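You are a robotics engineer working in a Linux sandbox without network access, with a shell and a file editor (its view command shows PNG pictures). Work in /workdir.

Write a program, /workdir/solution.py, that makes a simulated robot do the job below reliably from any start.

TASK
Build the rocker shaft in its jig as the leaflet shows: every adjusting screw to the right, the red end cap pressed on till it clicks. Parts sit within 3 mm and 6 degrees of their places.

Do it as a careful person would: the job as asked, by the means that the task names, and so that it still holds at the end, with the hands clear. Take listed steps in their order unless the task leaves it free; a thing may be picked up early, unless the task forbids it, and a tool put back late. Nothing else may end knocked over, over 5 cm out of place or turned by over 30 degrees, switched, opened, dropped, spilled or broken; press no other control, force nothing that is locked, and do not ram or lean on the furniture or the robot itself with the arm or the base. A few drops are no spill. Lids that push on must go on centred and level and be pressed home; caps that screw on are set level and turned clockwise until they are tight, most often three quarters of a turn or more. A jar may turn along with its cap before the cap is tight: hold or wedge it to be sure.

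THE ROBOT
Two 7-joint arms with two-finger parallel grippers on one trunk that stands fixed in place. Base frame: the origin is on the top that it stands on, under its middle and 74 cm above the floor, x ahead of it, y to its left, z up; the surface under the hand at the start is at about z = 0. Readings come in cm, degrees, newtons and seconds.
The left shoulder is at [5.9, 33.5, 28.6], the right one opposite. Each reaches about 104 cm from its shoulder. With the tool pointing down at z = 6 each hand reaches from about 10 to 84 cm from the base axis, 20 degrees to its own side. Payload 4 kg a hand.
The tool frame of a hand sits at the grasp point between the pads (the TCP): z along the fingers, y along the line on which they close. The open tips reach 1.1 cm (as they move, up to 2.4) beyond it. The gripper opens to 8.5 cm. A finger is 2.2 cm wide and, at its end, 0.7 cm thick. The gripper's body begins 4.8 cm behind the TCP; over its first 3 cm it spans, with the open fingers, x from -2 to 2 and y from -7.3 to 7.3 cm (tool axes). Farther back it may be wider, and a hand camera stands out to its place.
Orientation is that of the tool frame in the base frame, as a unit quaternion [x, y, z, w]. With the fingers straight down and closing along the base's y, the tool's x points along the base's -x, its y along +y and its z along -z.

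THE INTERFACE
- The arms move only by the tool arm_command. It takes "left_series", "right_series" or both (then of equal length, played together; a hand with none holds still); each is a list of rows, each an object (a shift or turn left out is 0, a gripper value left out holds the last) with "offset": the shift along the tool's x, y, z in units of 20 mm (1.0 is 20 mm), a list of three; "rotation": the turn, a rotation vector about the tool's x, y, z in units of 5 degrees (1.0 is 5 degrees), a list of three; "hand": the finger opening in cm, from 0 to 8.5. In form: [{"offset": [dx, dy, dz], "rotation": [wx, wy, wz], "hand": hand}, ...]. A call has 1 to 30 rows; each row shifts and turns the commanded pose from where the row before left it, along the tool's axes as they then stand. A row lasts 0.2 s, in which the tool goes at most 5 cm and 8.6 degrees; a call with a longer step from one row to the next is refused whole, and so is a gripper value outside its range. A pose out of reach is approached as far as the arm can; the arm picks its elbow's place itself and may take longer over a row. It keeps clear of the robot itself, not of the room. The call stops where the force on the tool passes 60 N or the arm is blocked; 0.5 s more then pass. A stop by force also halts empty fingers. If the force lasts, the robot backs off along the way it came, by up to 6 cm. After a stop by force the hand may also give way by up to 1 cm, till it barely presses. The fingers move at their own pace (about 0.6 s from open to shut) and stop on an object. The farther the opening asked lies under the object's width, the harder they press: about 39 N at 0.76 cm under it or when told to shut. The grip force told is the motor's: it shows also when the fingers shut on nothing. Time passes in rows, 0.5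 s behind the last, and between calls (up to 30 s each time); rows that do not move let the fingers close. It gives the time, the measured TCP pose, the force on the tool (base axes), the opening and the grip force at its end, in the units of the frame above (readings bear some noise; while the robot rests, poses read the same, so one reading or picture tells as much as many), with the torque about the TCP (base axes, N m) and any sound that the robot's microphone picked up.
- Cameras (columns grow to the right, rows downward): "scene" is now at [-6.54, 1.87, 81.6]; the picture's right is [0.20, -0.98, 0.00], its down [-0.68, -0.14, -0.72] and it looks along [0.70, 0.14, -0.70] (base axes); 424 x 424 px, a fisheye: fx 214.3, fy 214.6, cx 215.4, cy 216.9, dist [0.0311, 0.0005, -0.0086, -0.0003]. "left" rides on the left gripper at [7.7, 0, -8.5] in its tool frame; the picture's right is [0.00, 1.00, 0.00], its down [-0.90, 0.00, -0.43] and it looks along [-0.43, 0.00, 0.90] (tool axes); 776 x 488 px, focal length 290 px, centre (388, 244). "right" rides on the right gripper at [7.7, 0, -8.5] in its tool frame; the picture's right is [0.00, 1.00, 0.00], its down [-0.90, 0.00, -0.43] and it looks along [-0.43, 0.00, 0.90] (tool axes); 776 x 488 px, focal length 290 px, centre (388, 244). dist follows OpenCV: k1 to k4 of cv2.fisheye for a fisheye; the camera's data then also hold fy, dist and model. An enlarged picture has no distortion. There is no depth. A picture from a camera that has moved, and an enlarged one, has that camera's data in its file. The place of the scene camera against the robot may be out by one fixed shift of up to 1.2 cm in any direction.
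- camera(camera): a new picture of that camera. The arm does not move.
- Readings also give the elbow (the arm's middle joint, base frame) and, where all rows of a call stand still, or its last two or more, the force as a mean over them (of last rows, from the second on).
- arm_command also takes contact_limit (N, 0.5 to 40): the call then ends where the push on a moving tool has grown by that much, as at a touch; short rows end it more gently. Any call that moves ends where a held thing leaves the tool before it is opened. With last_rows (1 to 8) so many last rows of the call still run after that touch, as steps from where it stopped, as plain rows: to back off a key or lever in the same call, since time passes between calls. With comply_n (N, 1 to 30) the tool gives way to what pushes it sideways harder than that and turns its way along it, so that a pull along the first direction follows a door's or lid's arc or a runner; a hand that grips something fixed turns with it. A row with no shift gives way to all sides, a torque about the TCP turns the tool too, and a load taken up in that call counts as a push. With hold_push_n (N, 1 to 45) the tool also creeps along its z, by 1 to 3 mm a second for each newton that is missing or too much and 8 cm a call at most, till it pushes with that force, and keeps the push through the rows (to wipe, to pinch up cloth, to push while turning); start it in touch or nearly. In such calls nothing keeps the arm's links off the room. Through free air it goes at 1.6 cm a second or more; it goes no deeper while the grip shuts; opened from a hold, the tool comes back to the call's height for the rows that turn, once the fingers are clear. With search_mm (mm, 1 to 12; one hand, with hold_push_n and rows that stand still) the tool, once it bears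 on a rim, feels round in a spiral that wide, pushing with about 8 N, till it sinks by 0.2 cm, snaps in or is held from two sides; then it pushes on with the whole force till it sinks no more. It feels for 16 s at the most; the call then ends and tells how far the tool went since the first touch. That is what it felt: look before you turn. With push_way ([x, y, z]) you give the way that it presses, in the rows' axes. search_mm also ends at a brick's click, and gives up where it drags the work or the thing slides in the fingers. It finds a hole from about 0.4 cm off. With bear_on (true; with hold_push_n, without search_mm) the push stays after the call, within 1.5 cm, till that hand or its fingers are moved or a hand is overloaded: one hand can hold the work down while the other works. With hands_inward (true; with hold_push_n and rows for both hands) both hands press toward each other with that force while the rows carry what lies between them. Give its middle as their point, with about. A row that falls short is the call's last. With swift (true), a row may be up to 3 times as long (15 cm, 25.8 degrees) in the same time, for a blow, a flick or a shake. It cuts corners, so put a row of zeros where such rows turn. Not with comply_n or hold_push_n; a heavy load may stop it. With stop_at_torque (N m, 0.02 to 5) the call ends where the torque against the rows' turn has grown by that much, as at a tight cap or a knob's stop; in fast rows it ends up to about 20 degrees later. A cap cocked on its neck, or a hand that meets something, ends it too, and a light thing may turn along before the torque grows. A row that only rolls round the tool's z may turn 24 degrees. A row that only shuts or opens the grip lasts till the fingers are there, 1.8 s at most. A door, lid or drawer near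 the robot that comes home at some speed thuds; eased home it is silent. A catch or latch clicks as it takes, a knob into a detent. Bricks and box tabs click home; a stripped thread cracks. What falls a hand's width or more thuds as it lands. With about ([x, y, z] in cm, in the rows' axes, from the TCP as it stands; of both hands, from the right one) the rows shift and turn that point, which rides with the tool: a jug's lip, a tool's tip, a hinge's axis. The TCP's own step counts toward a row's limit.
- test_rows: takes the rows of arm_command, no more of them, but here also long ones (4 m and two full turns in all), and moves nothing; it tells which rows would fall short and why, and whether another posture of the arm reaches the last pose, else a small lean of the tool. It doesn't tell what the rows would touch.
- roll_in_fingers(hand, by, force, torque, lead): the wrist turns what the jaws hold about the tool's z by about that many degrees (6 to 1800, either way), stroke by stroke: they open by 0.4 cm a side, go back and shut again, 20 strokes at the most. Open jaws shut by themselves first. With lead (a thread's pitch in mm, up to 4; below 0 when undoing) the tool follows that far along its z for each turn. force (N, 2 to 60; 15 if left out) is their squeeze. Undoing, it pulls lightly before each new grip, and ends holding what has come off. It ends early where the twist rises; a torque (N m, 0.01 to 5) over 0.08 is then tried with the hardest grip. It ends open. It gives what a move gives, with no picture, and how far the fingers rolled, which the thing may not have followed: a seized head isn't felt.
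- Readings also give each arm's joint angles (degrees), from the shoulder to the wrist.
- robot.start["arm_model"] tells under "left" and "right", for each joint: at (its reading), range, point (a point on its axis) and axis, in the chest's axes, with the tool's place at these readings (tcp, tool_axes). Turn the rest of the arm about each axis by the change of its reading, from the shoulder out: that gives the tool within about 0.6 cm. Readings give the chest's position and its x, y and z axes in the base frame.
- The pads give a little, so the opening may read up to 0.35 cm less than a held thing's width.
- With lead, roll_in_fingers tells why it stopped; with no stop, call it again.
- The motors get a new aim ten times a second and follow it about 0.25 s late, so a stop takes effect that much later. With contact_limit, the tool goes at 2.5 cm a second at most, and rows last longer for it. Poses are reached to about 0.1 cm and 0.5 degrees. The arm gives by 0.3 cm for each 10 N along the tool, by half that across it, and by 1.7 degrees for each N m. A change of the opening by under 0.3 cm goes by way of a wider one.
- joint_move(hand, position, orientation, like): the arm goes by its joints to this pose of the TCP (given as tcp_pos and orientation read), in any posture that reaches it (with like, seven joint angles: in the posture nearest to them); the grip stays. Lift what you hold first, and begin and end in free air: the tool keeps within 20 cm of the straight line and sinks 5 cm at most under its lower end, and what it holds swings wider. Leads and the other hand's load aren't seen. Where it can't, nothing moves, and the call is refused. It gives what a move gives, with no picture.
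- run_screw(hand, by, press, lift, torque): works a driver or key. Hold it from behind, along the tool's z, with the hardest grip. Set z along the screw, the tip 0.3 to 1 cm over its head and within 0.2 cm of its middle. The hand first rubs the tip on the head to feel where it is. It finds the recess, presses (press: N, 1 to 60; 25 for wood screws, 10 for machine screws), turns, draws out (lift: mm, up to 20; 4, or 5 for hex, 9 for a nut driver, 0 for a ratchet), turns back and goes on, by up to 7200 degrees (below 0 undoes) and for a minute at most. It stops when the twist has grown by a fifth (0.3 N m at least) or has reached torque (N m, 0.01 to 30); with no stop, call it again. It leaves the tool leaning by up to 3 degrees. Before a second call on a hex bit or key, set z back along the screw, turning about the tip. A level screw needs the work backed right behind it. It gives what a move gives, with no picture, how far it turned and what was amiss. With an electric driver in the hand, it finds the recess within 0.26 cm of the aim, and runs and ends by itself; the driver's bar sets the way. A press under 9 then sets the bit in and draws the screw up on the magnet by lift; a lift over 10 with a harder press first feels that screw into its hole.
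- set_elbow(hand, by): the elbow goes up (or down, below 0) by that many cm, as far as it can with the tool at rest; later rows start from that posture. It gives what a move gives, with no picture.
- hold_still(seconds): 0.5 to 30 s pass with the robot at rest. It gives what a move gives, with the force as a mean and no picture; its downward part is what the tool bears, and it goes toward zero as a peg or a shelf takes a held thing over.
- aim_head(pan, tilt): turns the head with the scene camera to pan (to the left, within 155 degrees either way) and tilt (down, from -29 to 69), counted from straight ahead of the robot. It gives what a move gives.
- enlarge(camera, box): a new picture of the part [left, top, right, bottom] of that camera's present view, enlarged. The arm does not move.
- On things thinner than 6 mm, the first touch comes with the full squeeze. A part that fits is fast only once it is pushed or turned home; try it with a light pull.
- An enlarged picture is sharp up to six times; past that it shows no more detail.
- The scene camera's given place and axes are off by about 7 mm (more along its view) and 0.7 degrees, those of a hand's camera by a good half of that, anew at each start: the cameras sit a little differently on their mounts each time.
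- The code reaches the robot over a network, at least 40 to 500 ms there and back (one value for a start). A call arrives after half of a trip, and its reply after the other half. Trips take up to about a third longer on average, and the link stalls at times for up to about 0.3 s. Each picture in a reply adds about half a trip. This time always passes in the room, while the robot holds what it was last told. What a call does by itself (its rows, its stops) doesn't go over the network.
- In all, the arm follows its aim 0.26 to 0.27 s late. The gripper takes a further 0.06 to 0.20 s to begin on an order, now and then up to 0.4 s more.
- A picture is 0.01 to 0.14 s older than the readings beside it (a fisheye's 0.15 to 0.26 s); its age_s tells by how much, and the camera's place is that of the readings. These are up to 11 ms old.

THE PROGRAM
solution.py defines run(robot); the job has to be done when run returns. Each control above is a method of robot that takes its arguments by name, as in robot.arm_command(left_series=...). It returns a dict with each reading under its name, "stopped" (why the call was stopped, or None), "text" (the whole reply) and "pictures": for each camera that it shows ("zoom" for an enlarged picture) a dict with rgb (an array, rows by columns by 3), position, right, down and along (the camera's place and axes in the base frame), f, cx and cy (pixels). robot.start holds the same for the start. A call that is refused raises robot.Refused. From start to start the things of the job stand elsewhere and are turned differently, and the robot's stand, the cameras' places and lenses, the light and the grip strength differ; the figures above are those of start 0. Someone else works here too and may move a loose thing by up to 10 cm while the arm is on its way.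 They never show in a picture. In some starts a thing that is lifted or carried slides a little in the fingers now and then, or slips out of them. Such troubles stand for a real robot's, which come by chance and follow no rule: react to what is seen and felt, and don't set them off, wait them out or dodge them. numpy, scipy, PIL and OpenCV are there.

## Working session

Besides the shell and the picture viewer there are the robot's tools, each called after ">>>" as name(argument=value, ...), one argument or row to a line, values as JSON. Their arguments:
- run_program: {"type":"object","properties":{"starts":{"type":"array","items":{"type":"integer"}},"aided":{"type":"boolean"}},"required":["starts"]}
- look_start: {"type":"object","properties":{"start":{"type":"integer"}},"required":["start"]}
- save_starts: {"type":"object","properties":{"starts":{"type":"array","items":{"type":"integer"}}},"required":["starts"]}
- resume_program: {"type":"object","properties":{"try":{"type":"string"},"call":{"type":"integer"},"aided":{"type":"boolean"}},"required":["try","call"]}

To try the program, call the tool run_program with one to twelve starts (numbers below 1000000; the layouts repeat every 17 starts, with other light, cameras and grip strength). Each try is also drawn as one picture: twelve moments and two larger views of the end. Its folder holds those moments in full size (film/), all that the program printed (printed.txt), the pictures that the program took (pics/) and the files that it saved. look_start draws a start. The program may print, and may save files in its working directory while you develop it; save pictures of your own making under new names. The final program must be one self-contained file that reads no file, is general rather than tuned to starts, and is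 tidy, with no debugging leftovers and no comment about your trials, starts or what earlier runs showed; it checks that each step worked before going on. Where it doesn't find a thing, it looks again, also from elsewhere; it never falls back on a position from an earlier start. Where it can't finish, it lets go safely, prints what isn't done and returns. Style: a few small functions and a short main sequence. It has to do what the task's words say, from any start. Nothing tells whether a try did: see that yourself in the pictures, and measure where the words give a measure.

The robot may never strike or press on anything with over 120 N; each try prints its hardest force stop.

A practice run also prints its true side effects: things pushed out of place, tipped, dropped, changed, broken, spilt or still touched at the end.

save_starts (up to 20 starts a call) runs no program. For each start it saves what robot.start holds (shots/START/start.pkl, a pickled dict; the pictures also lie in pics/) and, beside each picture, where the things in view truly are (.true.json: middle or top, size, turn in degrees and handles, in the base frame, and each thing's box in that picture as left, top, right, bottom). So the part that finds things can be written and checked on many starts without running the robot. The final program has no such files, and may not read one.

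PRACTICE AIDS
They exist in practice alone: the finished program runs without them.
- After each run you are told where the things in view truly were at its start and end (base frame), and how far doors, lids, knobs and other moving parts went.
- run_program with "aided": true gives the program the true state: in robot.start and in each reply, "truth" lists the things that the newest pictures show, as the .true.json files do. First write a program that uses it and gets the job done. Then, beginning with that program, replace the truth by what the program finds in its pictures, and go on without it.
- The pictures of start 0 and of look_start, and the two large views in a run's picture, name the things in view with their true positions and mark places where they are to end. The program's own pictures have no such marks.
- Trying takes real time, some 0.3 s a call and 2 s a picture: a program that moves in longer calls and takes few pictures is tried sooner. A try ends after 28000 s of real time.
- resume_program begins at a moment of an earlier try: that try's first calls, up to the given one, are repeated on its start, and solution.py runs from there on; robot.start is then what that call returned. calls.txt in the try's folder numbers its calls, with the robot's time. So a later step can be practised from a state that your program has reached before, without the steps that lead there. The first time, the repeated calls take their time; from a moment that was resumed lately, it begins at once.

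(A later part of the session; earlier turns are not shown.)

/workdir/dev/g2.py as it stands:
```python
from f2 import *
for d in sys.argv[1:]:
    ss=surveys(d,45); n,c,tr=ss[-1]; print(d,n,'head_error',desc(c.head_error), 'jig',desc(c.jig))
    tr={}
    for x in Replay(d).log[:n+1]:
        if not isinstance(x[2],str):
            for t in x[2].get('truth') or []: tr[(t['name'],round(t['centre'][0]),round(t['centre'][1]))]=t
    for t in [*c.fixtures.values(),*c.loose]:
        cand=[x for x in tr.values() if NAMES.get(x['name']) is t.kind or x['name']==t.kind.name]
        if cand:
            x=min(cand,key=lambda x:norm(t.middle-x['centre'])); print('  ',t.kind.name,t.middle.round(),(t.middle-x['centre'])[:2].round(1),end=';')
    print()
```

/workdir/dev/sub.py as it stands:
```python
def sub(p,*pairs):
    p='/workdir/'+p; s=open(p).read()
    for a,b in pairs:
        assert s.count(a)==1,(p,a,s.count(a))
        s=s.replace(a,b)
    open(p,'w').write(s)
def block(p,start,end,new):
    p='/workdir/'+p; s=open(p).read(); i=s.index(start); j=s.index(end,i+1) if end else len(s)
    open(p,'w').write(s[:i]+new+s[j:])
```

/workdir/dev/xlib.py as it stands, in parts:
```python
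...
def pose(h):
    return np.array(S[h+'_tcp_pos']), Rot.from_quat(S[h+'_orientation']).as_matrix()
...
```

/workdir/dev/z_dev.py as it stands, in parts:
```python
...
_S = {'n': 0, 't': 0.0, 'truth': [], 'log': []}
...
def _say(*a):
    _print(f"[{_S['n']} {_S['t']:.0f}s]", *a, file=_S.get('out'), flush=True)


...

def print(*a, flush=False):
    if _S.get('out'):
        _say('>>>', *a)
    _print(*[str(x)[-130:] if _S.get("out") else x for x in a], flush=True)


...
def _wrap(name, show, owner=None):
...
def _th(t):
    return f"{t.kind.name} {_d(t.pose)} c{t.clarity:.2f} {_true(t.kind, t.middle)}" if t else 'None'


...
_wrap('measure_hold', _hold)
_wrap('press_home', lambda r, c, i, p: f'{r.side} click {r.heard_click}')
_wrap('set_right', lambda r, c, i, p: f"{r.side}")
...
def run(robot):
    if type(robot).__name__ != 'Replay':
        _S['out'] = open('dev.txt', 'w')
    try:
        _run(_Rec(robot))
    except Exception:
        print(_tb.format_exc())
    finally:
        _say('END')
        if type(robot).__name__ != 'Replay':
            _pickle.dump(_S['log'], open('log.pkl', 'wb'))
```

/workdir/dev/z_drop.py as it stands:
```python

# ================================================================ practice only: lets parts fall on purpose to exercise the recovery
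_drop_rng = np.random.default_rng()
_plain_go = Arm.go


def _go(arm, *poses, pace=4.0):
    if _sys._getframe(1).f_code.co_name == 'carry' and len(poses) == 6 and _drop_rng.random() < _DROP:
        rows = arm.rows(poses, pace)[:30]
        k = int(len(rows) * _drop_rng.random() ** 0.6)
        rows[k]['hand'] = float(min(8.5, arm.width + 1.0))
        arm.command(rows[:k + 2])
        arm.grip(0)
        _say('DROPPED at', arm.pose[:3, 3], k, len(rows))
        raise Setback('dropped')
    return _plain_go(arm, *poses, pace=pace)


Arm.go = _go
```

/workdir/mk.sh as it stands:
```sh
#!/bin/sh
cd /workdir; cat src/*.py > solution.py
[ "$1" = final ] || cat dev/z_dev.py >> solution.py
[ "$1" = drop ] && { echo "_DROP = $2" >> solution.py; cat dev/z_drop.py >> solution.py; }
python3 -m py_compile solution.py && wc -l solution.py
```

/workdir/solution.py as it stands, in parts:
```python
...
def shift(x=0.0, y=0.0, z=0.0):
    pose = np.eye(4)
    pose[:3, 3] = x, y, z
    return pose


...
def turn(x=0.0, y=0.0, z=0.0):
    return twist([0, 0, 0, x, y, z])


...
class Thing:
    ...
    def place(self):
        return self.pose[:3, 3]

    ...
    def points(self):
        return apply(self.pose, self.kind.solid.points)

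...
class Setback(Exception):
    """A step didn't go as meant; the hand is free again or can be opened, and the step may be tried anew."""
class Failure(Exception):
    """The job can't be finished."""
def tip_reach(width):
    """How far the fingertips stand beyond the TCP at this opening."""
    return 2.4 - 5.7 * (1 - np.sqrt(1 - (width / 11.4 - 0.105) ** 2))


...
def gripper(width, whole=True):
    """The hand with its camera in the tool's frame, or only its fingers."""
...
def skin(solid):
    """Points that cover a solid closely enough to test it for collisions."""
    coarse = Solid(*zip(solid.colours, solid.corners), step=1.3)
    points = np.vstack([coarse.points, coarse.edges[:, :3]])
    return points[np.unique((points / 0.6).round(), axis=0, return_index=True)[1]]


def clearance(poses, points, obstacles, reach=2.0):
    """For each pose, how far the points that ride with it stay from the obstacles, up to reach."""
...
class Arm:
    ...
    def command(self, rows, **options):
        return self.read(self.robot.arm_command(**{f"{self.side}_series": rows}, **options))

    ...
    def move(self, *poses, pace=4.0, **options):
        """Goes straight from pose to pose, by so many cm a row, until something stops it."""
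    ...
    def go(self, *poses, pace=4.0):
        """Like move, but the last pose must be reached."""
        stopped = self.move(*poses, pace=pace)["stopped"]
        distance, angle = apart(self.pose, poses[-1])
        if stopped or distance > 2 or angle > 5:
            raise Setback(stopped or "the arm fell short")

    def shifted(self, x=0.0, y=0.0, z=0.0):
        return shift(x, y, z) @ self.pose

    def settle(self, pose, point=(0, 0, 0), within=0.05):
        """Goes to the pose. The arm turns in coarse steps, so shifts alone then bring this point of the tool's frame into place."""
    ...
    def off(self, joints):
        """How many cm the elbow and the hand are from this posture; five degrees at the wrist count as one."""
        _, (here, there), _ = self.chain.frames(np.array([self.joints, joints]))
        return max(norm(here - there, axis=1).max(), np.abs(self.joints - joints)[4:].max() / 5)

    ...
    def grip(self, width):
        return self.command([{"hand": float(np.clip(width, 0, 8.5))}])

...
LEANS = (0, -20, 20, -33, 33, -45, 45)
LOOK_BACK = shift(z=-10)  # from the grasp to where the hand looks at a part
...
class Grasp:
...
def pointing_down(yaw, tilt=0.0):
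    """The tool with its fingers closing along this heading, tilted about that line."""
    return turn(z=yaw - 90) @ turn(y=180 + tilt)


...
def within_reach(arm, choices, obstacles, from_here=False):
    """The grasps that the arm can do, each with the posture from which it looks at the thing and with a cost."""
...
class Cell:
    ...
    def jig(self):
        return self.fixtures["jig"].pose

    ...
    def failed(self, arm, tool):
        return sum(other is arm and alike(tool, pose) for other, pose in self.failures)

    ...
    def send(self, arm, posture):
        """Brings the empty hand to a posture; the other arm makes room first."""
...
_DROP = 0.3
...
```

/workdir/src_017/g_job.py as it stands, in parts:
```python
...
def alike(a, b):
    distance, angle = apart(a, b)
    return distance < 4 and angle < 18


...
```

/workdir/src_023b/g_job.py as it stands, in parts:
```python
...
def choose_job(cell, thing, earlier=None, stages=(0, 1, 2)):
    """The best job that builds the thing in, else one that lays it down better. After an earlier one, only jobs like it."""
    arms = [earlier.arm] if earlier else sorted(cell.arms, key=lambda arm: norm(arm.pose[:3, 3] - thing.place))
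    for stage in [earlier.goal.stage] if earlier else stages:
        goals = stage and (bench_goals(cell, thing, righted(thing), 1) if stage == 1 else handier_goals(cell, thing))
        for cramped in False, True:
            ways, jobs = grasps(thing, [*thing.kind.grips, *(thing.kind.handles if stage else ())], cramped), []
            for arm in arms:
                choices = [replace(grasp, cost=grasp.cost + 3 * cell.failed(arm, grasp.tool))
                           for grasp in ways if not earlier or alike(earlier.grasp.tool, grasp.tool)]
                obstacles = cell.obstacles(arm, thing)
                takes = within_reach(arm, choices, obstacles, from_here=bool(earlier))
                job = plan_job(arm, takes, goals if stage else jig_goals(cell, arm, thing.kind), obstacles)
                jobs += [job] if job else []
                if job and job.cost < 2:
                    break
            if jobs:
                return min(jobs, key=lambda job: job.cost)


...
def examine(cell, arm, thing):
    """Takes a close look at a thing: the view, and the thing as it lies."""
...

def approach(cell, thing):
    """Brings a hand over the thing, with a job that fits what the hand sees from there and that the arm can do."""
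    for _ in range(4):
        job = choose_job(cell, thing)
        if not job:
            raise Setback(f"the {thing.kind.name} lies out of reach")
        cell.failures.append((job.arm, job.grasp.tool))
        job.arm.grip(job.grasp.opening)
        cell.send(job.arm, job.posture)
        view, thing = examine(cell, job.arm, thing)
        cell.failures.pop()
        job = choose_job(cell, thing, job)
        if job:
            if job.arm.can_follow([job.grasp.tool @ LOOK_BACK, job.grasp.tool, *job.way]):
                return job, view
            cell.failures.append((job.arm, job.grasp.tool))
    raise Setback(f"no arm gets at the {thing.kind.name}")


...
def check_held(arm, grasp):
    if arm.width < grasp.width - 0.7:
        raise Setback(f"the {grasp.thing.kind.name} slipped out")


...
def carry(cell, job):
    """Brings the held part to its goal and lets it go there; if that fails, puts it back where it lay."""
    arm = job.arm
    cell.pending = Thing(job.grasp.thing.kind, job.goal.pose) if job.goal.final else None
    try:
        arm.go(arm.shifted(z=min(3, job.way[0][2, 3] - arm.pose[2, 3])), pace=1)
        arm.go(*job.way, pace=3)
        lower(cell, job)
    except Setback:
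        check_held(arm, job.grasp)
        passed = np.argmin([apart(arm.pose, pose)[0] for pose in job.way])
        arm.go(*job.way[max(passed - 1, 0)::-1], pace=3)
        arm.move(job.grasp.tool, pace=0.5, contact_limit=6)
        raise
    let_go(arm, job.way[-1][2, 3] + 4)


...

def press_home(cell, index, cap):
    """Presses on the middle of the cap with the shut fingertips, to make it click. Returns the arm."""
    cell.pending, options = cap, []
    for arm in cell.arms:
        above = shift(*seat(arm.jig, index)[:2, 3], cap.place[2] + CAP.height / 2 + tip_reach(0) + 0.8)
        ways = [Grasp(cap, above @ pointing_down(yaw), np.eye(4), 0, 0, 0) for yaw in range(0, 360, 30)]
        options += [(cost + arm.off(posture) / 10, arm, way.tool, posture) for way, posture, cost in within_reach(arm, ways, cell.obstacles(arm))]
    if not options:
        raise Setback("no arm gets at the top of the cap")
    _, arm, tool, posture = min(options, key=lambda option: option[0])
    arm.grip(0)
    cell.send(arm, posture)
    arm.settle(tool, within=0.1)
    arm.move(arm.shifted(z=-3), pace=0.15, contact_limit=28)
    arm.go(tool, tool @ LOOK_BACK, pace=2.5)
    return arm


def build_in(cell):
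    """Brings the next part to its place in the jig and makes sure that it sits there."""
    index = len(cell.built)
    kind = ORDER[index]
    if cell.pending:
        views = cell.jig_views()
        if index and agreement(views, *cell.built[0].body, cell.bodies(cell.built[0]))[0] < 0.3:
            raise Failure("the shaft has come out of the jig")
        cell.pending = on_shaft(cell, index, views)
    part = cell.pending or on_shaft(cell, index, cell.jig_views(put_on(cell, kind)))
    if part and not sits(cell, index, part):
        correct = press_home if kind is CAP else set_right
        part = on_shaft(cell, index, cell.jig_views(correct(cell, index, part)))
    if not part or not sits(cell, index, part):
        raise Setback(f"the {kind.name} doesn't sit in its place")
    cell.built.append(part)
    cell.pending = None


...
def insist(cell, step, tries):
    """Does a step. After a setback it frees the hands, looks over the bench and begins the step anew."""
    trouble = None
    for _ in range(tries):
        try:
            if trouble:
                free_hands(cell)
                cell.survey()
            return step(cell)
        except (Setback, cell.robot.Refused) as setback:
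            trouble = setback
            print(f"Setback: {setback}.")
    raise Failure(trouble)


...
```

View /workdir/view/a.png

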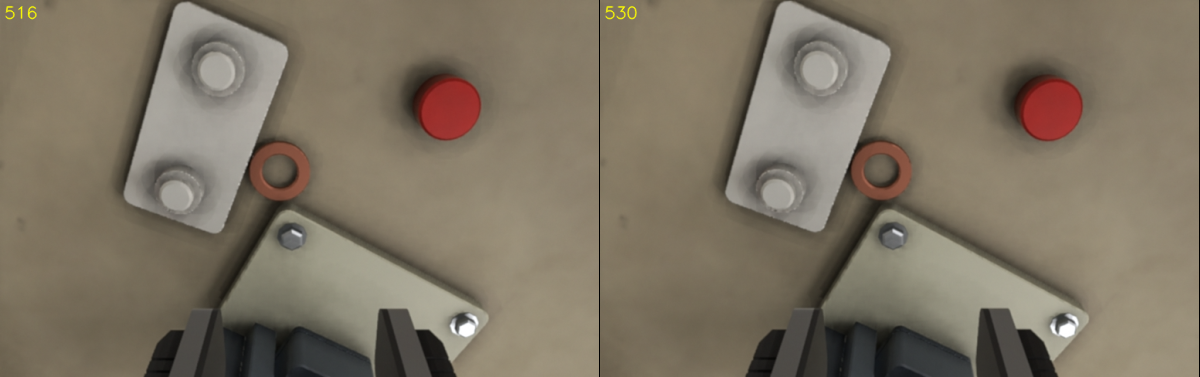

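```bash
cd /workdir/dev && sed -i 's/^def print(\*a, flush=False):/def print(*a, flush=False, end="\\n"):/; s/for x in a\], flush=True)/for x in a], flush=True, end=end)/' z_dev.py && OMP_NUM_THREADS=1 python3 g2.py 024_start70 024_start74 024_start84; grep -n "DROPPED\|slipped" -A3 ../runs/024_start70/dev.txt | grep -B1 -A0 "xxxx"; sed -n '70,74p;130,137p;140,146p' ../runs/024_start70/dev.txt | cut -c1-200
```

```text
024_start70 40 head_error [-0.02  0.88 -0.07  0.65  0.28] jig [ 30.99   4.05   0.   -89.9    0.  ]
   leaflet [ 61. -28.  13.] [-0.2  0.4];   shaft holder [41. 17.  2.] [0.1 0.1];   washer holder [ 40. -13.   1.] [ 0.  -0.1];   shaft [41. 17.  9.] [0.1 0.1];   exhaust rocker [  3. -10.   1.] [-0.1 -0. ];   inlet rocker [35. 28.  1.] [-0.1  0.1];   exhaust rocker [ 11. -19.   1.] [-0.1  0. ];   pedestal [ 40. -23.   1.] [ 0. -0.];   inlet rocker [38. 40.  1.] [-0.   0.1];   end cap [ 29. -15.   1.] [0.1 0. ];   washer [ 38. -10.   2.] [ 0. -0.];   spacer [30. -9.  1.] [-0. -0.];   washer [ 41. -15.   2.] [ 0.1 -0. ];
024_start74 39 head_error [-1.99  0.52  0.18  1.01  0.54] jig [ 30.88  -1.01   0.   -89.48   0.  ]
   leaflet [ 61. -24.  13.] [-0.2  0.3];   shaft holder [48. 15.  2.] [-0.2  0.3];   washer holder [ 42. -10.   1.] [-0.   0.1];   shaft [48. 15.  9.] [-0.2  0.2];   pedestal [14.  8.  1.] [-0.3 -0.1];   inlet rocker [ 7. 20.  1.] [-0.5 -0.2];   inlet rocker [35. 15.  1.] [-0.3  0.1];   pedestal [ 23. -18.   1.] [-0.1 -0.1];   exhaust rocker [ 26. -27.   1.] [ 0.1 -0. ];   exhaust rocker [ 34. -40.   1.] [ 0.2 -0.1];   end cap [ 33. -16.   1.] [ 0.1 -0. ];   spacer [20. 20.  1.] [-0.4 -0.1];   washer [ 42. -13.   2.] [-0.2  0.1];   washer [41. -7.  2.] [-0.1  0.1];
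024_start84 37 head_error [-1.45 -2.   -0.2  -0.53  1.18] jig [ 26.12 -10.63   0.   -45.12   0.  ]
   leaflet [64. -4. 13.] [-0.8  0.1];   shaft holder [34.  6.  2.] [ 0.1 -0. ];   washer holder [ 45. -13.   1.] [ 0.4 -0.3];   shaft [34.  6.  9.] [0.1 0. ];   inlet rocker [ 2. 12.  1.] [0.1 0.1];   inlet rocker [17.  3.  1.] [0.  0.1];   exhaust rocker [ 24. -36.   1.] [-0.1 -0. ];   pedestal [31. 19.  1.] [ 0.1 -0.1];   pedestal [ 44. -29.   1.] [-0.1 -0.1];   end cap [ 38. -17.   1.] [-0. -0.];   washer [ 42. -11.   2.] [-0. -0.];   washer [ 47. -14.   2.] [ 0. -0.];   spacer [ 32. -21.   1.] [-0.  0.];   exhaust rocker [ 22. -46.   1.] [-0.2 -0. ];
[246 477s] examine pedestal [  45.01  -16.95    1.   -122.76    0.  ] c0.62 TRUE [45.7, -17.4, 1.0] -123.0 0 (0.5)
[246 477s] choose_job l cost 1.0 lean 0>0 w3.8 z6 q[ 51  57  -2  48   2  75 -19] (0.1)
[252 484s] take w3.8 (0.2)
[254 486s] arm_command STOP stopped in row 2 (left hand): the held thing left the tool; the commanded pose is now the measured one 
[254 486s] >>> Setback: the pedestal slipped out.
[439 789s] agreement shaft 0.63 12.0 (0.0)
[439 789s] on_shaft NO pedestal [ 31.02   4.03  17.03 -89.84   0.15] c0.22 TRUE [31.8, 4.0, 7.3] -89.0 0 dz 2.33 dyaw 0.1 each [0.26, 0.17] (0.6)
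[439 789s] choose_job l cost 8.5 lean 45>45 w4.4 z6 q[ 31  40   0 120   1  65   0] (0.4)
[444 796s] examine pedestal [ 12.65  28.62   1.   -32.46   0.  ] c0.53 TRUE [13.1, 29.2, 1.0] 148.0 180 (0.5)
[444 796s] choose_job l cost 8.2 lean 45>45 w4.4 z6 q[ 30  40  -1 120   2  65   0] (0.2)
[451 804s] take w4.42 (0.2)
[453 808s] arm_command STOP stopped in row 11 (left hand): the held thing left the tool; the commanded pose is now the measured one 
[453 808s] >>> Setback: the pedestal slipped out.
[467 830s] on_shaft NO pedestal [ 30.99   4.03  17.06 -90.45   0.05] c0.24 TRUE [31.8, 4.0, 7.3] -89.0 0 dz 2.36 dyaw -0.6 each [0.26, 0.21] (0.5)
[467 830s] choose_job r cost 2.6 lean 20>20 w3.8 z6 q[ 95  34  -6 101  33  42 -92] (0.6)
[476 852s] examine pedestal [  9.73  18.63   1.   -60.49   0.  ] c0.45 TRUE [10.4, 19.0, 1.0] 119.0 180 (1.1)
[476 852s] choose_job r cost 2.6 lean 20>20 w3.8 z6 q[ 95  35  -5 100  32  43 -93] (0.1)
[482 860s] take w3.8 (0.2)
[484 864s] arm_command STOP stopped in row 15 (right hand): the held thing left the tool; the commanded pose is now the measured one 
[484 864s] >>> Setback: the pedestal slipped out.
```

```bash
cd /workdir/dev && python3 - <<'E'
from sub import *
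block('src/g_job.py','def press_home','def build_in','''def press_home(cell, index, cap):
    """Presses on the middle of the cap with the shut fingertips, to make it click. Returns the arm."""
    cell.pending = cap
    arm, tool = point_at(cell, cap, leans=(0,))
    arm.settle(tool, within=0.1)
    arm.move(arm.shifted(z=-3), pace=0.15, contact_limit=28)
    arm.go(tool, tool @ LOOK_BACK, pace=2.5)
    return arm


''')
sub('src/g_job.py',('''def approach(cell, thing):''','''def point_at(cell, thing, leans=LEANS):
    """Brings a hand with shut fingers to look at a thing. Returns the arm and the pose with the tips just over the thing."""
    top = thing.points[norm((thing.points - thing.place)[:, :2], axis=1) < 1.5, 2].max()
    ways = [Grasp(thing, shift(*thing.place[:2], top + 0.9) @ pointing_down(yaw, tilt) @ shift(z=-tip_reach(0)), np.eye(4), 0, 0, abs(tilt) / 10)
            for yaw in range(0, 360, 30) for tilt in leans]
    options = [(cost + arm.off(posture) / 20, arm, way.tool, posture)
               for arm in cell.arms for way, posture, cost in within_reach(arm, ways, cell.obstacles(arm, thing))]
    if not options:
        raise Setback(f"the {thing.kind.name} lies out of reach")
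    _, arm, tool, posture = min(options, key=lambda option: option[0])
    arm.grip(0)
    cell.send(arm, posture)
    return arm, tool


def slide_free(cell, thing):
    """Puts the fingertips on a part that the fingers can't get around, and draws it toward free room."""
    arm, tool = point_at(cell, thing)
    _, seen = examine(cell, arm, thing)
    tool, obstacles = shift(*seen.place - thing.place) @ tool, [*cell.obstacles(arm, seen), arm.chain.column]
    paths = np.array([[shift(*k * turn(z=yaw)[:2, 0]) for k in range(1, 7)] for yaw in range(0, 360, 10)])
    room = np.array([np.minimum(clearance(path @ shift(z=0.2) @ seen.pose, skin(seen.kind.solid), obstacles, 4),
                                clearance(path @ tool, skin(gripper(0)), obstacles, 4)) for path in paths])
    astray = norm(seen.place + paths[:, -1, :3, 3] - cell.jig[:3, 3], axis=1)
    step = paths[np.argmax(3 * np.minimum(room.min(1), 0.5) + room[:, -1] - astray / 5), -1]
    arm.go(tool, pace=2)
    arm.move(arm.shifted(z=-2), pace=0.2, contact_limit=4)
    arm.move(step @ arm.pose, pace=0.4, hold_push_n=5, push_way=(-arm.pose[2, :3]).tolist())
    arm.go(arm.shifted(z=2), arm.shifted(z=2) @ LOOK_BACK, pace=2)


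def approach(cell, thing):'''),
('''        if not job:
            raise Setback(f"the {thing.kind.name} lies out of reach")
        cell.failures.append''','''        if not job:
            slide_free(cell, thing)
            raise Setback(f"the {thing.kind.name} had to be drawn into free room")
        cell.failures.append'''),
('''                choices = [replace(grasp, cost=grasp.cost + 3 * cell.failed(arm, grasp.tool))
                           for grasp in ways if not earlier or alike(earlier.grasp.tool, grasp.tool)]
''','''                choices = [replace(grasp, cost=grasp.cost + 3 * failures) for grasp in ways
                           if (failures := cell.failed(arm, grasp.tool)) < 2 and (not earlier or alike(earlier.grasp.tool, grasp.tool))]
'''),
('''    except Setback:
        check_held(arm, job.grasp)''','''    except Exception:
        check_held(arm, job.grasp)'''),
('''        except (Setback, cell.robot.Refused) as setback:
''','''        except Failure:
            raise
        except Exception as setback:
'''))
sub('dev/z_dev.py',('''    if _S.get('out'):
        _say('>>>', *a)''','''    if _S.get('out'):
        _say('>>>', *a)
        if _sys.exc_info()[0] not in (None, Setback, Failure):
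            _say('TRACE', _tb.format_exc()[-900:])'''),
("_wrap('press_home',","_wrap('slide_free', lambda r, c, t: _th(t))\n_wrap('press_home',"))
open('z_drop.py','w').write('''

# ================================================================ practice only: lets parts fall on purpose to exercise the recovery
_drop_rng = np.random.default_rng()
_plain_go = Arm.go
_drops = {}


def _go(arm, *poses, pace=4.0):
    f = _sys._getframe(1)
    if f.f_code.co_name == 'carry' and len(poses) == 6:
        i = len(f.f_locals['cell'].built)
        if _drop_rng.random() < _DROP(i, _drops.get(i, 0)):
            _drops[i] = _drops.get(i, 0) + 1
            rows = arm.rows(poses, pace)[:30]
            k = int(len(rows) * _drop_rng.random() ** 0.6)
            rows[k]['hand'] = float(min(8.5, arm.width + 1.0))
            arm.command(rows[:k + 2])
            arm.grip(0)
            _say('DROPPED at', arm.pose[:3, 3], k, len(rows))
            raise Setback('dropped')
    return _plain_go(arm, *poses, pace=pace)


Arm.go = _go
_plain_build_in = build_in


def build_in(cell):
    if len(cell.built) >= _STOP:
        raise Failure('enough')
    return _plain_build_in(cell)
''')
open('../mk.sh','w').write('''#!/bin/sh
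cd /workdir; cat src/*.py > solution.py
[ "$1" = final ] || cat dev/z_dev.py >> solution.py
[ "$1" = drop ] && { echo "_DROP = lambda i, n: $2"; echo "_STOP = ${3:-99}"; cat dev/z_drop.py; } >> solution.py
python3 -m py_compile solution.py && wc -l solution.py
''')
E
cd .. && ./mk.sh drop "n == 0" 1
```

```text
1742 solution.py
```

>>> run_program(
  starts=[85,86,87,88,89,90],
  aided=true,
)

```text
start 85: the program ran to its end; ended at 486 s after 195 calls; force stops 0; side effects: none; picture: runs/025_start85/film.png
truly, at the start (base frame, cm): rocker shaft middle [49.6, 12.0, 9.1], turned -109.0 degrees; thrust washer middle [36.8, -16.6, 1.8], turned -107.0 degrees; inlet rocker middle [20.8, 23.2, 0.8], turned -66.0 degrees; rocker pedestal middle [34.6, 28.9, 1.0], turned -77.0 degrees; exhaust rocker middle [23.4, -17.8, 0.8], turned -171.0 degrees; spacer tube middle [51.6, 20.9, 1.1], turned -46.0 degrees; inlet rocker middle [38.6, 19.3, 0.8], turned -9.0 degrees; rocker pedestal middle [15.1, 2.5, 1.0], turned -104.0 degrees; exhaust rocker middle [12.3, -22.7, 0.8], turned -101.0 degrees; thrust washer middle [35.2, -22.0, 1.8], turned -107.0 degrees; end cap middle [30.1, -8.9, 0.7], turned -116.0 degrees; shaft holder middle [49.6, 12.0, 1.5], turned -109.0 degrees; leaflet middle [55.4, -19.6, 13.3], turned -89.0 degrees; washer holder middle [36.0, -19.3, 1.1], turned -107.0 degrees
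truly, at the end (base frame, cm): rocker shaft middle [31.0, 4.0, 10.1], turned -132.0 degrees; thrust washer middle [36.8, -16.6, 1.8], turned -107.0 degrees; inlet rocker middle [20.8, 23.2, 0.8], turned -66.0 degrees; rocker pedestal middle [34.6, 28.9, 1.0], turned -77.0 degrees; exhaust rocker middle [23.4, -17.8, 0.8], turned -171.0 degrees; spacer tube middle [51.6, 20.9, 1.1], turned -46.0 degrees; inlet rocker middle [38.6, 19.3, 0.8], turned -9.0 degrees; rocker pedestal middle [15.1, 2.6, 1.0], turned -104.0 degrees; exhaust rocker middle [12.3, -22.7, 0.8], turned -101.0 degrees; thrust washer middle [35.2, -22.0, 1.8], turned -107.0 degrees; end cap middle [31.0, -9.1, 0.7], turned -115.0 degrees
Setback: the shaft slipped out.
Setback: the fingers didn't get hold of the shaft.
gh. Not built in: washer, inlet rocker, pedestal, exhaust rocker, spacer, inlet rocker, pedestal, exhaust rocker, washer, end cap.

start 86: the program ran to its end; ended at 460 s after 132 calls; force stops 0; side effects: none; picture: runs/025_start86/film.png
truly, at the start (base frame, cm): rocker shaft middle [43.7, 11.2, 9.1], turned -85.0 degrees; thrust washer middle [41.2, -24.9, 1.8], turned -77.0 degrees; inlet rocker middle [17.5, 27.5, 0.8], turned 70.0 degrees; rocker pedestal middle [31.5, 32.3, 1.0], turned -161.0 degrees; exhaust rocker middle [21.9, -27.1, 0.8], turned 83.0 degrees; inlet rocker middle [31.9, 15.4, 0.8], turned 140.0 degrees; rocker pedestal middle [34.3, -34.6, 1.0], turned -84.0 degrees; exhaust rocker middle [22.9, -36.5, 0.8], turned 43.0 degrees; thrust washer middle [42.4, -30.4, 1.8], turned -77.0 degrees; end cap middle [45.0, -13.2, 0.7], turned -107.0 degrees; shaft holder middle [43.7, 11.2, 1.5], turned -85.0 degrees; leaflet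 middle [61.7, -26.7, 13.3], turned -99.0 degrees; washer holder middle [41.8, -27.6, 1.1], turned -77.0 degrees
truly, at the end (base frame, cm): rocker shaft middle [31.8, -16.0, 2.8], turned 165.0 degrees; thrust washer middle [41.2, -24.9, 1.8], turned -77.0 degrees; inlet rocker middle [17.5, 27.5, 0.8], turned 70.0 degrees; rocker pedestal middle [31.5, 32.3, 1.0], turned -161.0 degrees; exhaust rocker middle [21.9, -27.1, 0.8], turned 83.0 degrees; spacer tube middle [19.2, -4.8, 1.1], turned -69.0 degrees; inlet rocker middle [31.9, 15.4, 0.8], turned 140.0 degrees; rocker pedestal middle [34.3, -34.6, 1.0], turned -84.0 degrees; exhaust rocker middle [22.9, -36.5, 0.8], turned 43.0 degrees; thrust washer middle [42.4, -30.4, 1.8], turned -77.0 degrees; end cap middle [45.0, -13.2, 0.7], turned -107.0 degrees
Setback: the shaft slipped out.
Setback: zero-size array to reduction operation maximum which has no identity.
Setback: zero-size array to reduction operation maximum which has no identity.
Setback: zero-size array to reduction operation maximum which has no identity.
Setback: zero-size array to reduction operation maximum which has no identity.
Setback: zero-size array to reduction operation maximum which has no identity.
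Setback: zero-size array to reduction operation maximum which has no identity.
Setback: zero-size array to reduction operation maximum which has no identity.
Setback: zero-size array to reduction operation maximum which has no identity.
Setback: zero-size array to reduction operation maximum which has no identity.
Setback: zero-size array to reduction operation maximum which has no identity.
Setback: zero-size array to reduction operation maximum which has no identity.
 built in: shaft, washer, inlet rocker, pedestal, exhaust rocker, spacer, inlet rocker, pedestal, exhaust rocker, washer, end cap.

start 87: the program ran to its end; ended at 595 s after 211 calls; force stops 0; side effects: none; picture: runs/025_start87/film.png
truly, at the start (base frame, cm): rocker shaft middle [40.5, 16.7, 9.1], turned -105.0 degrees; thrust washer middle [38.2, -10.4, 1.8], turned -61.0 degrees; inlet rocker middle [37.8, 39.7, 0.8], turned -176.0 degrees; rocker pedestal middle [53.1, 20.3, 1.0], turned 28.0 degrees; exhaust rocker middle [3.2, -10.2, 0.8], turned -150.0 degrees; spacer tube middle [29.9, -8.6, 1.1], turned 60.0 degrees; inlet rocker middle [34.9, 27.6, 0.8], turned -168.0 degrees; rocker pedestal middle [40.0, -22.7, 1.0], turned 118.0 degrees; exhaust rocker middle [11.2, -18.7, 0.8], turned -23.0 degrees; thrust washer middle [40.9, -15.3, 1.8], turned -61.0 degrees; end cap middle [29.4, -14.8, 0.7], turned 165.0 degrees; shaft holder middle [40.5, 16.7, 1.5], turned -105.0 degrees; washer holder middle [39.6, -12.8, 1.1], turned -61.0 degrees; leaflet middle [61.7, -28.3, 13.3], turned -101.0 degrees
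truly, at the end (base frame, cm): rocker shaft middle [31.0, 4.0, 10.1], turned -115.0 degrees; thrust washer middle [38.2, -10.4, 1.8], turned -61.0 degrees; inlet rocker middle [37.8, 39.7, 0.8], turned -176.0 degrees; rocker pedestal middle [53.1, 20.3, 1.0], turned 28.0 degrees; exhaust rocker middle [3.2, -10.2, 0.8], turned -150.0 degrees; spacer tube middle [29.9, -8.6, 1.1], turned 60.0 degrees; inlet rocker middle [34.9, 27.6, 0.8], turned -168.0 degrees; rocker pedestal middle [40.0, -22.7, 1.0], turned 118.0 degrees; exhaust rocker middle [11.2, -18.7, 0.8], turned -23.0 degrees; thrust washer middle [40.9, -15.3, 1.8], turned -61.0 degrees; end cap middle [29.4, -14.8, 0.7], turned 165.0 degrees
Setback: the shaft slipped out.
Setback: zero-size array to reduction operation maximum which has no identity.
Setback: zero-size array to reduction operation maximum which has no identity.
gh. Not built in: washer, inlet rocker, pedestal, exhaust rocker, spacer, inlet rocker, pedestal, exhaust rocker, washer, end cap.

start 88: the program ran to its end; ended at 635 s after 260 calls; force stops 0; side effects: none; picture: runs/025_start88/film.png
truly, at the start (base frame, cm): rocker shaft middle [43.8, 22.2, 9.1], turned -79.0 degrees; thrust washer middle [35.0, -7.7, 1.8], turned -95.0 degrees; inlet rocker middle [28.0, 24.4, 0.8], turned -163.0 degrees; rocker pedestal middle [14.4, 7.0, 1.0], turned 155.0 degrees; exhaust rocker middle [11.7, -1.4, 0.8], turned 33.0 degrees; inlet rocker middle [17.5, 27.8, 0.8], turned -6.0 degrees; rocker pedestal middle [16.3, -23.4, 1.0], turned -95.0 degrees; exhaust rocker middle [3.3, -14.0, 0.8], turned -117.0 degrees; thrust washer middle [34.5, -13.2, 1.8], turned -95.0 degrees; end cap middle [28.5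, -7.8, 0.7], turned -14.0 degrees; leaflet middle [51.6, -15.9, 13.3], turned -85.0 degrees; washer holder middle [34.7, -10.4, 1.1], turned -95.0 degrees; shaft holder middle [43.8, 22.2, 1.5], turned -79.0 degrees; blue bench bin middle [64.0, 56.0, 3.8], turned -87.0 degrees
truly, at the end (base frame, cm): rocker shaft middle [26.0, 9.0, 10.1], turned 77.0 degrees; thrust washer middle [35.0, -7.7, 1.8], turned -95.0 degrees; inlet rocker middle [27.9, 25.8, 0.8], turned 169.0 degrees; rocker pedestal middle [14.4, 7.0, 1.0], turned 155.0 degrees; exhaust rocker middle [11.7, -1.4, 0.8], turned 33.0 degrees; spacer tube middle [14.2, 14.3, 1.1], turned 50.0 degrees; inlet rocker middle [10.2, 26.1, 0.8], turned -42.0 degrees; rocker pedestal middle [16.3, -23.4, 1.0], turned -95.0 degrees; exhaust rocker middle [3.3, -14.0, 0.8], turned -117.0 degrees; thrust washer middle [34.5, -13.2, 1.8], turned -95.0 degrees; end cap middle [28.5, -7.8, 0.7], turned -14.0 degrees
Setback: the shaft slipped out.
Setback: the shaft slipped out.
Setback: the fingers met something at the shaft.
Setback: the shaft slipped out.
gh. Not built in: washer, inlet rocker, pedestal, exhaust rocker, spacer, inlet rocker, pedestal, exhaust rocker, washer, end cap.

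start 89: the program ran to its end; ended at 721 s after 281 calls; force stops 0; side effects: none; picture: runs/025_start89/film.png
truly, at the start (base frame, cm): rocker shaft middle [35.9, -0.8, 9.1], turned -54.0 degrees; thrust washer middle [38.4, -15.4, 1.8], turned -44.0 degrees; inlet rocker middle [3.3, 12.4, 0.8], turned 28.0 degrees; rocker pedestal middle [-6.4, -11.6, 1.0], turned -177.0 degrees; exhaust rocker middle [17.5, -28.0, 0.8], turned -47.0 degrees; inlet rocker middle [1.0, -19.2, 0.8], turned -5.0 degrees; rocker pedestal middle [32.5, -34.3, 1.0], turned -61.0 degrees; exhaust rocker middle [32.0, -49.6, 0.8], turned 1.0 degrees; thrust washer middle [42.5, -19.2, 1.8], turned -44.0 degrees; end cap middle [44.6, -27.5, 0.7], turned 171.0 degrees; leaflet middle [65.8, -13.6, 13.3], turned -31.0 degrees; shaft holder middle [35.9, -0.8, 1.5], turned -54.0 degrees; washer holder middle [40.5, -17.3, 1.1], turned -44.0 degrees
truly, at the end (base frame, cm): rocker shaft middle [22.3, 4.7, 1.0], turned -79.0 degrees; thrust washer middle [38.4, -15.4, 1.8], turned -44.0 degrees; inlet rocker middle [3.3, 12.4, 0.8], turned 28.0 degrees; rocker pedestal middle [-6.4, -11.6, 1.0], turned -177.0 degrees; exhaust rocker middle [17.5, -28.0, 0.8], turned -47.0 degrees; spacer tube middle [9.6, -15.0, 1.1], turned -173.0 degrees; inlet rocker middle [1.0, -19.2, 0.8], turned -5.0 degrees; rocker pedestal middle [32.5, -34.3, 1.0], turned -61.0 degrees; exhaust rocker middle [32.0, -49.6, 0.8], turned 1.0 degrees; thrust washer middle [42.5, -19.2, 1.8], turned -44.0 degrees; end cap middle [44.6, -27.5, 0.7], turned 171.0 degrees
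Setback: the shaft slipped out.
Setback: the shaft is no longer where it was seen.
Setback: the shaft is no longer where it was seen.
Setback: zero-size array to reduction operation maximum which has no identity.
Setback: the shaft has moved.
Setback: the shaft is no longer where it was seen.
Setback: the shaft is no longer where it was seen.
Setback: zero-size array to reduction operation maximum which has no identity.
Setback: zero-size array to reduction operation maximum which has no identity.
Setback: the shaft is no longer where it was seen.
Setback: zero-size array to reduction operation maximum which has no identity.
Setback: the shaft is no longer where it was seen.
 built in: shaft, washer, inlet rocker, pedestal, exhaust rocker, spacer, inlet rocker, pedestal, exhaust rocker, washer, end cap.

start 90: the program ran to its end; ended at 264 s after 131 calls; force stops 0; side effects: none; picture: runs/025_start90/film.png
truly, at the start (base frame, cm): rocker shaft middle [23.8, -1.9, 9.1], turned -49.0 degrees; thrust washer middle [52.1, -19.9, 1.8], turned -34.0 degrees; inlet rocker middle [7.7, 7.3, 0.8], turned -39.0 degrees; rocker pedestal middle [-4.1, -10.1, 1.0], turned -17.0 degrees; exhaust rocker middle [50.8, -33.5, 0.8], turned -141.0 degrees; spacer tube middle [29.4, 9.1, 1.1], turned 25.0 degrees; inlet rocker middle [11.2, -25.2, 0.8], turned -30.0 degrees; rocker pedestal middle [28.7, -30.6, 1.0], turned 70.0 degrees; exhaust rocker middle [50.5, -53.5, 0.8], turned -28.0 degrees; thrust washer middle [56.8, -23.1, 1.8], turned -34.0 degrees; end cap middle [43.8, -11.3, 0.7], turned -134.0 degrees; washer holder middle [54.5, -21.5, 1.1], turned -34.0 degrees; leaflet middle [75.3, -12.5, 13.3], turned -34.0 degrees; shaft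 holder middle [23.8, -1.9, 1.5], turned -49.0 degrees
truly, at the end (base frame, cm): rocker shaft middle [33.2, -17.7, 10.1], turned -27.0 degrees; thrust washer middle [52.1, -19.9, 1.8], turned -34.0 degrees; inlet rocker middle [7.7, 7.3, 0.8], turned -39.0 degrees; rocker pedestal middle [-4.1, -10.1, 1.0], turned -17.0 degrees; exhaust rocker middle [50.8, -33.5, 0.8], turned -141.0 degrees; spacer tube middle [29.4, 9.1, 1.1], turned 25.0 degrees; inlet rocker middle [11.2, -25.2, 0.8], turned -30.0 degrees; rocker pedestal middle [28.7, -30.6, 1.0], turned 70.0 degrees; exhaust rocker middle [50.5, -53.5, 0.8], turned -28.0 degrees; thrust washer middle [56.8, -23.1, 1.8], turned -34.0 degrees; end cap middle [43.8, -11.3, 0.7], turned -134.0 degrees
Setback: the shaft slipped out.
gh. Not built in: washer, inlet rocker, pedestal, exhaust rocker, spacer, inlet rocker, pedestal, exhaust rocker, washer, end cap.
```

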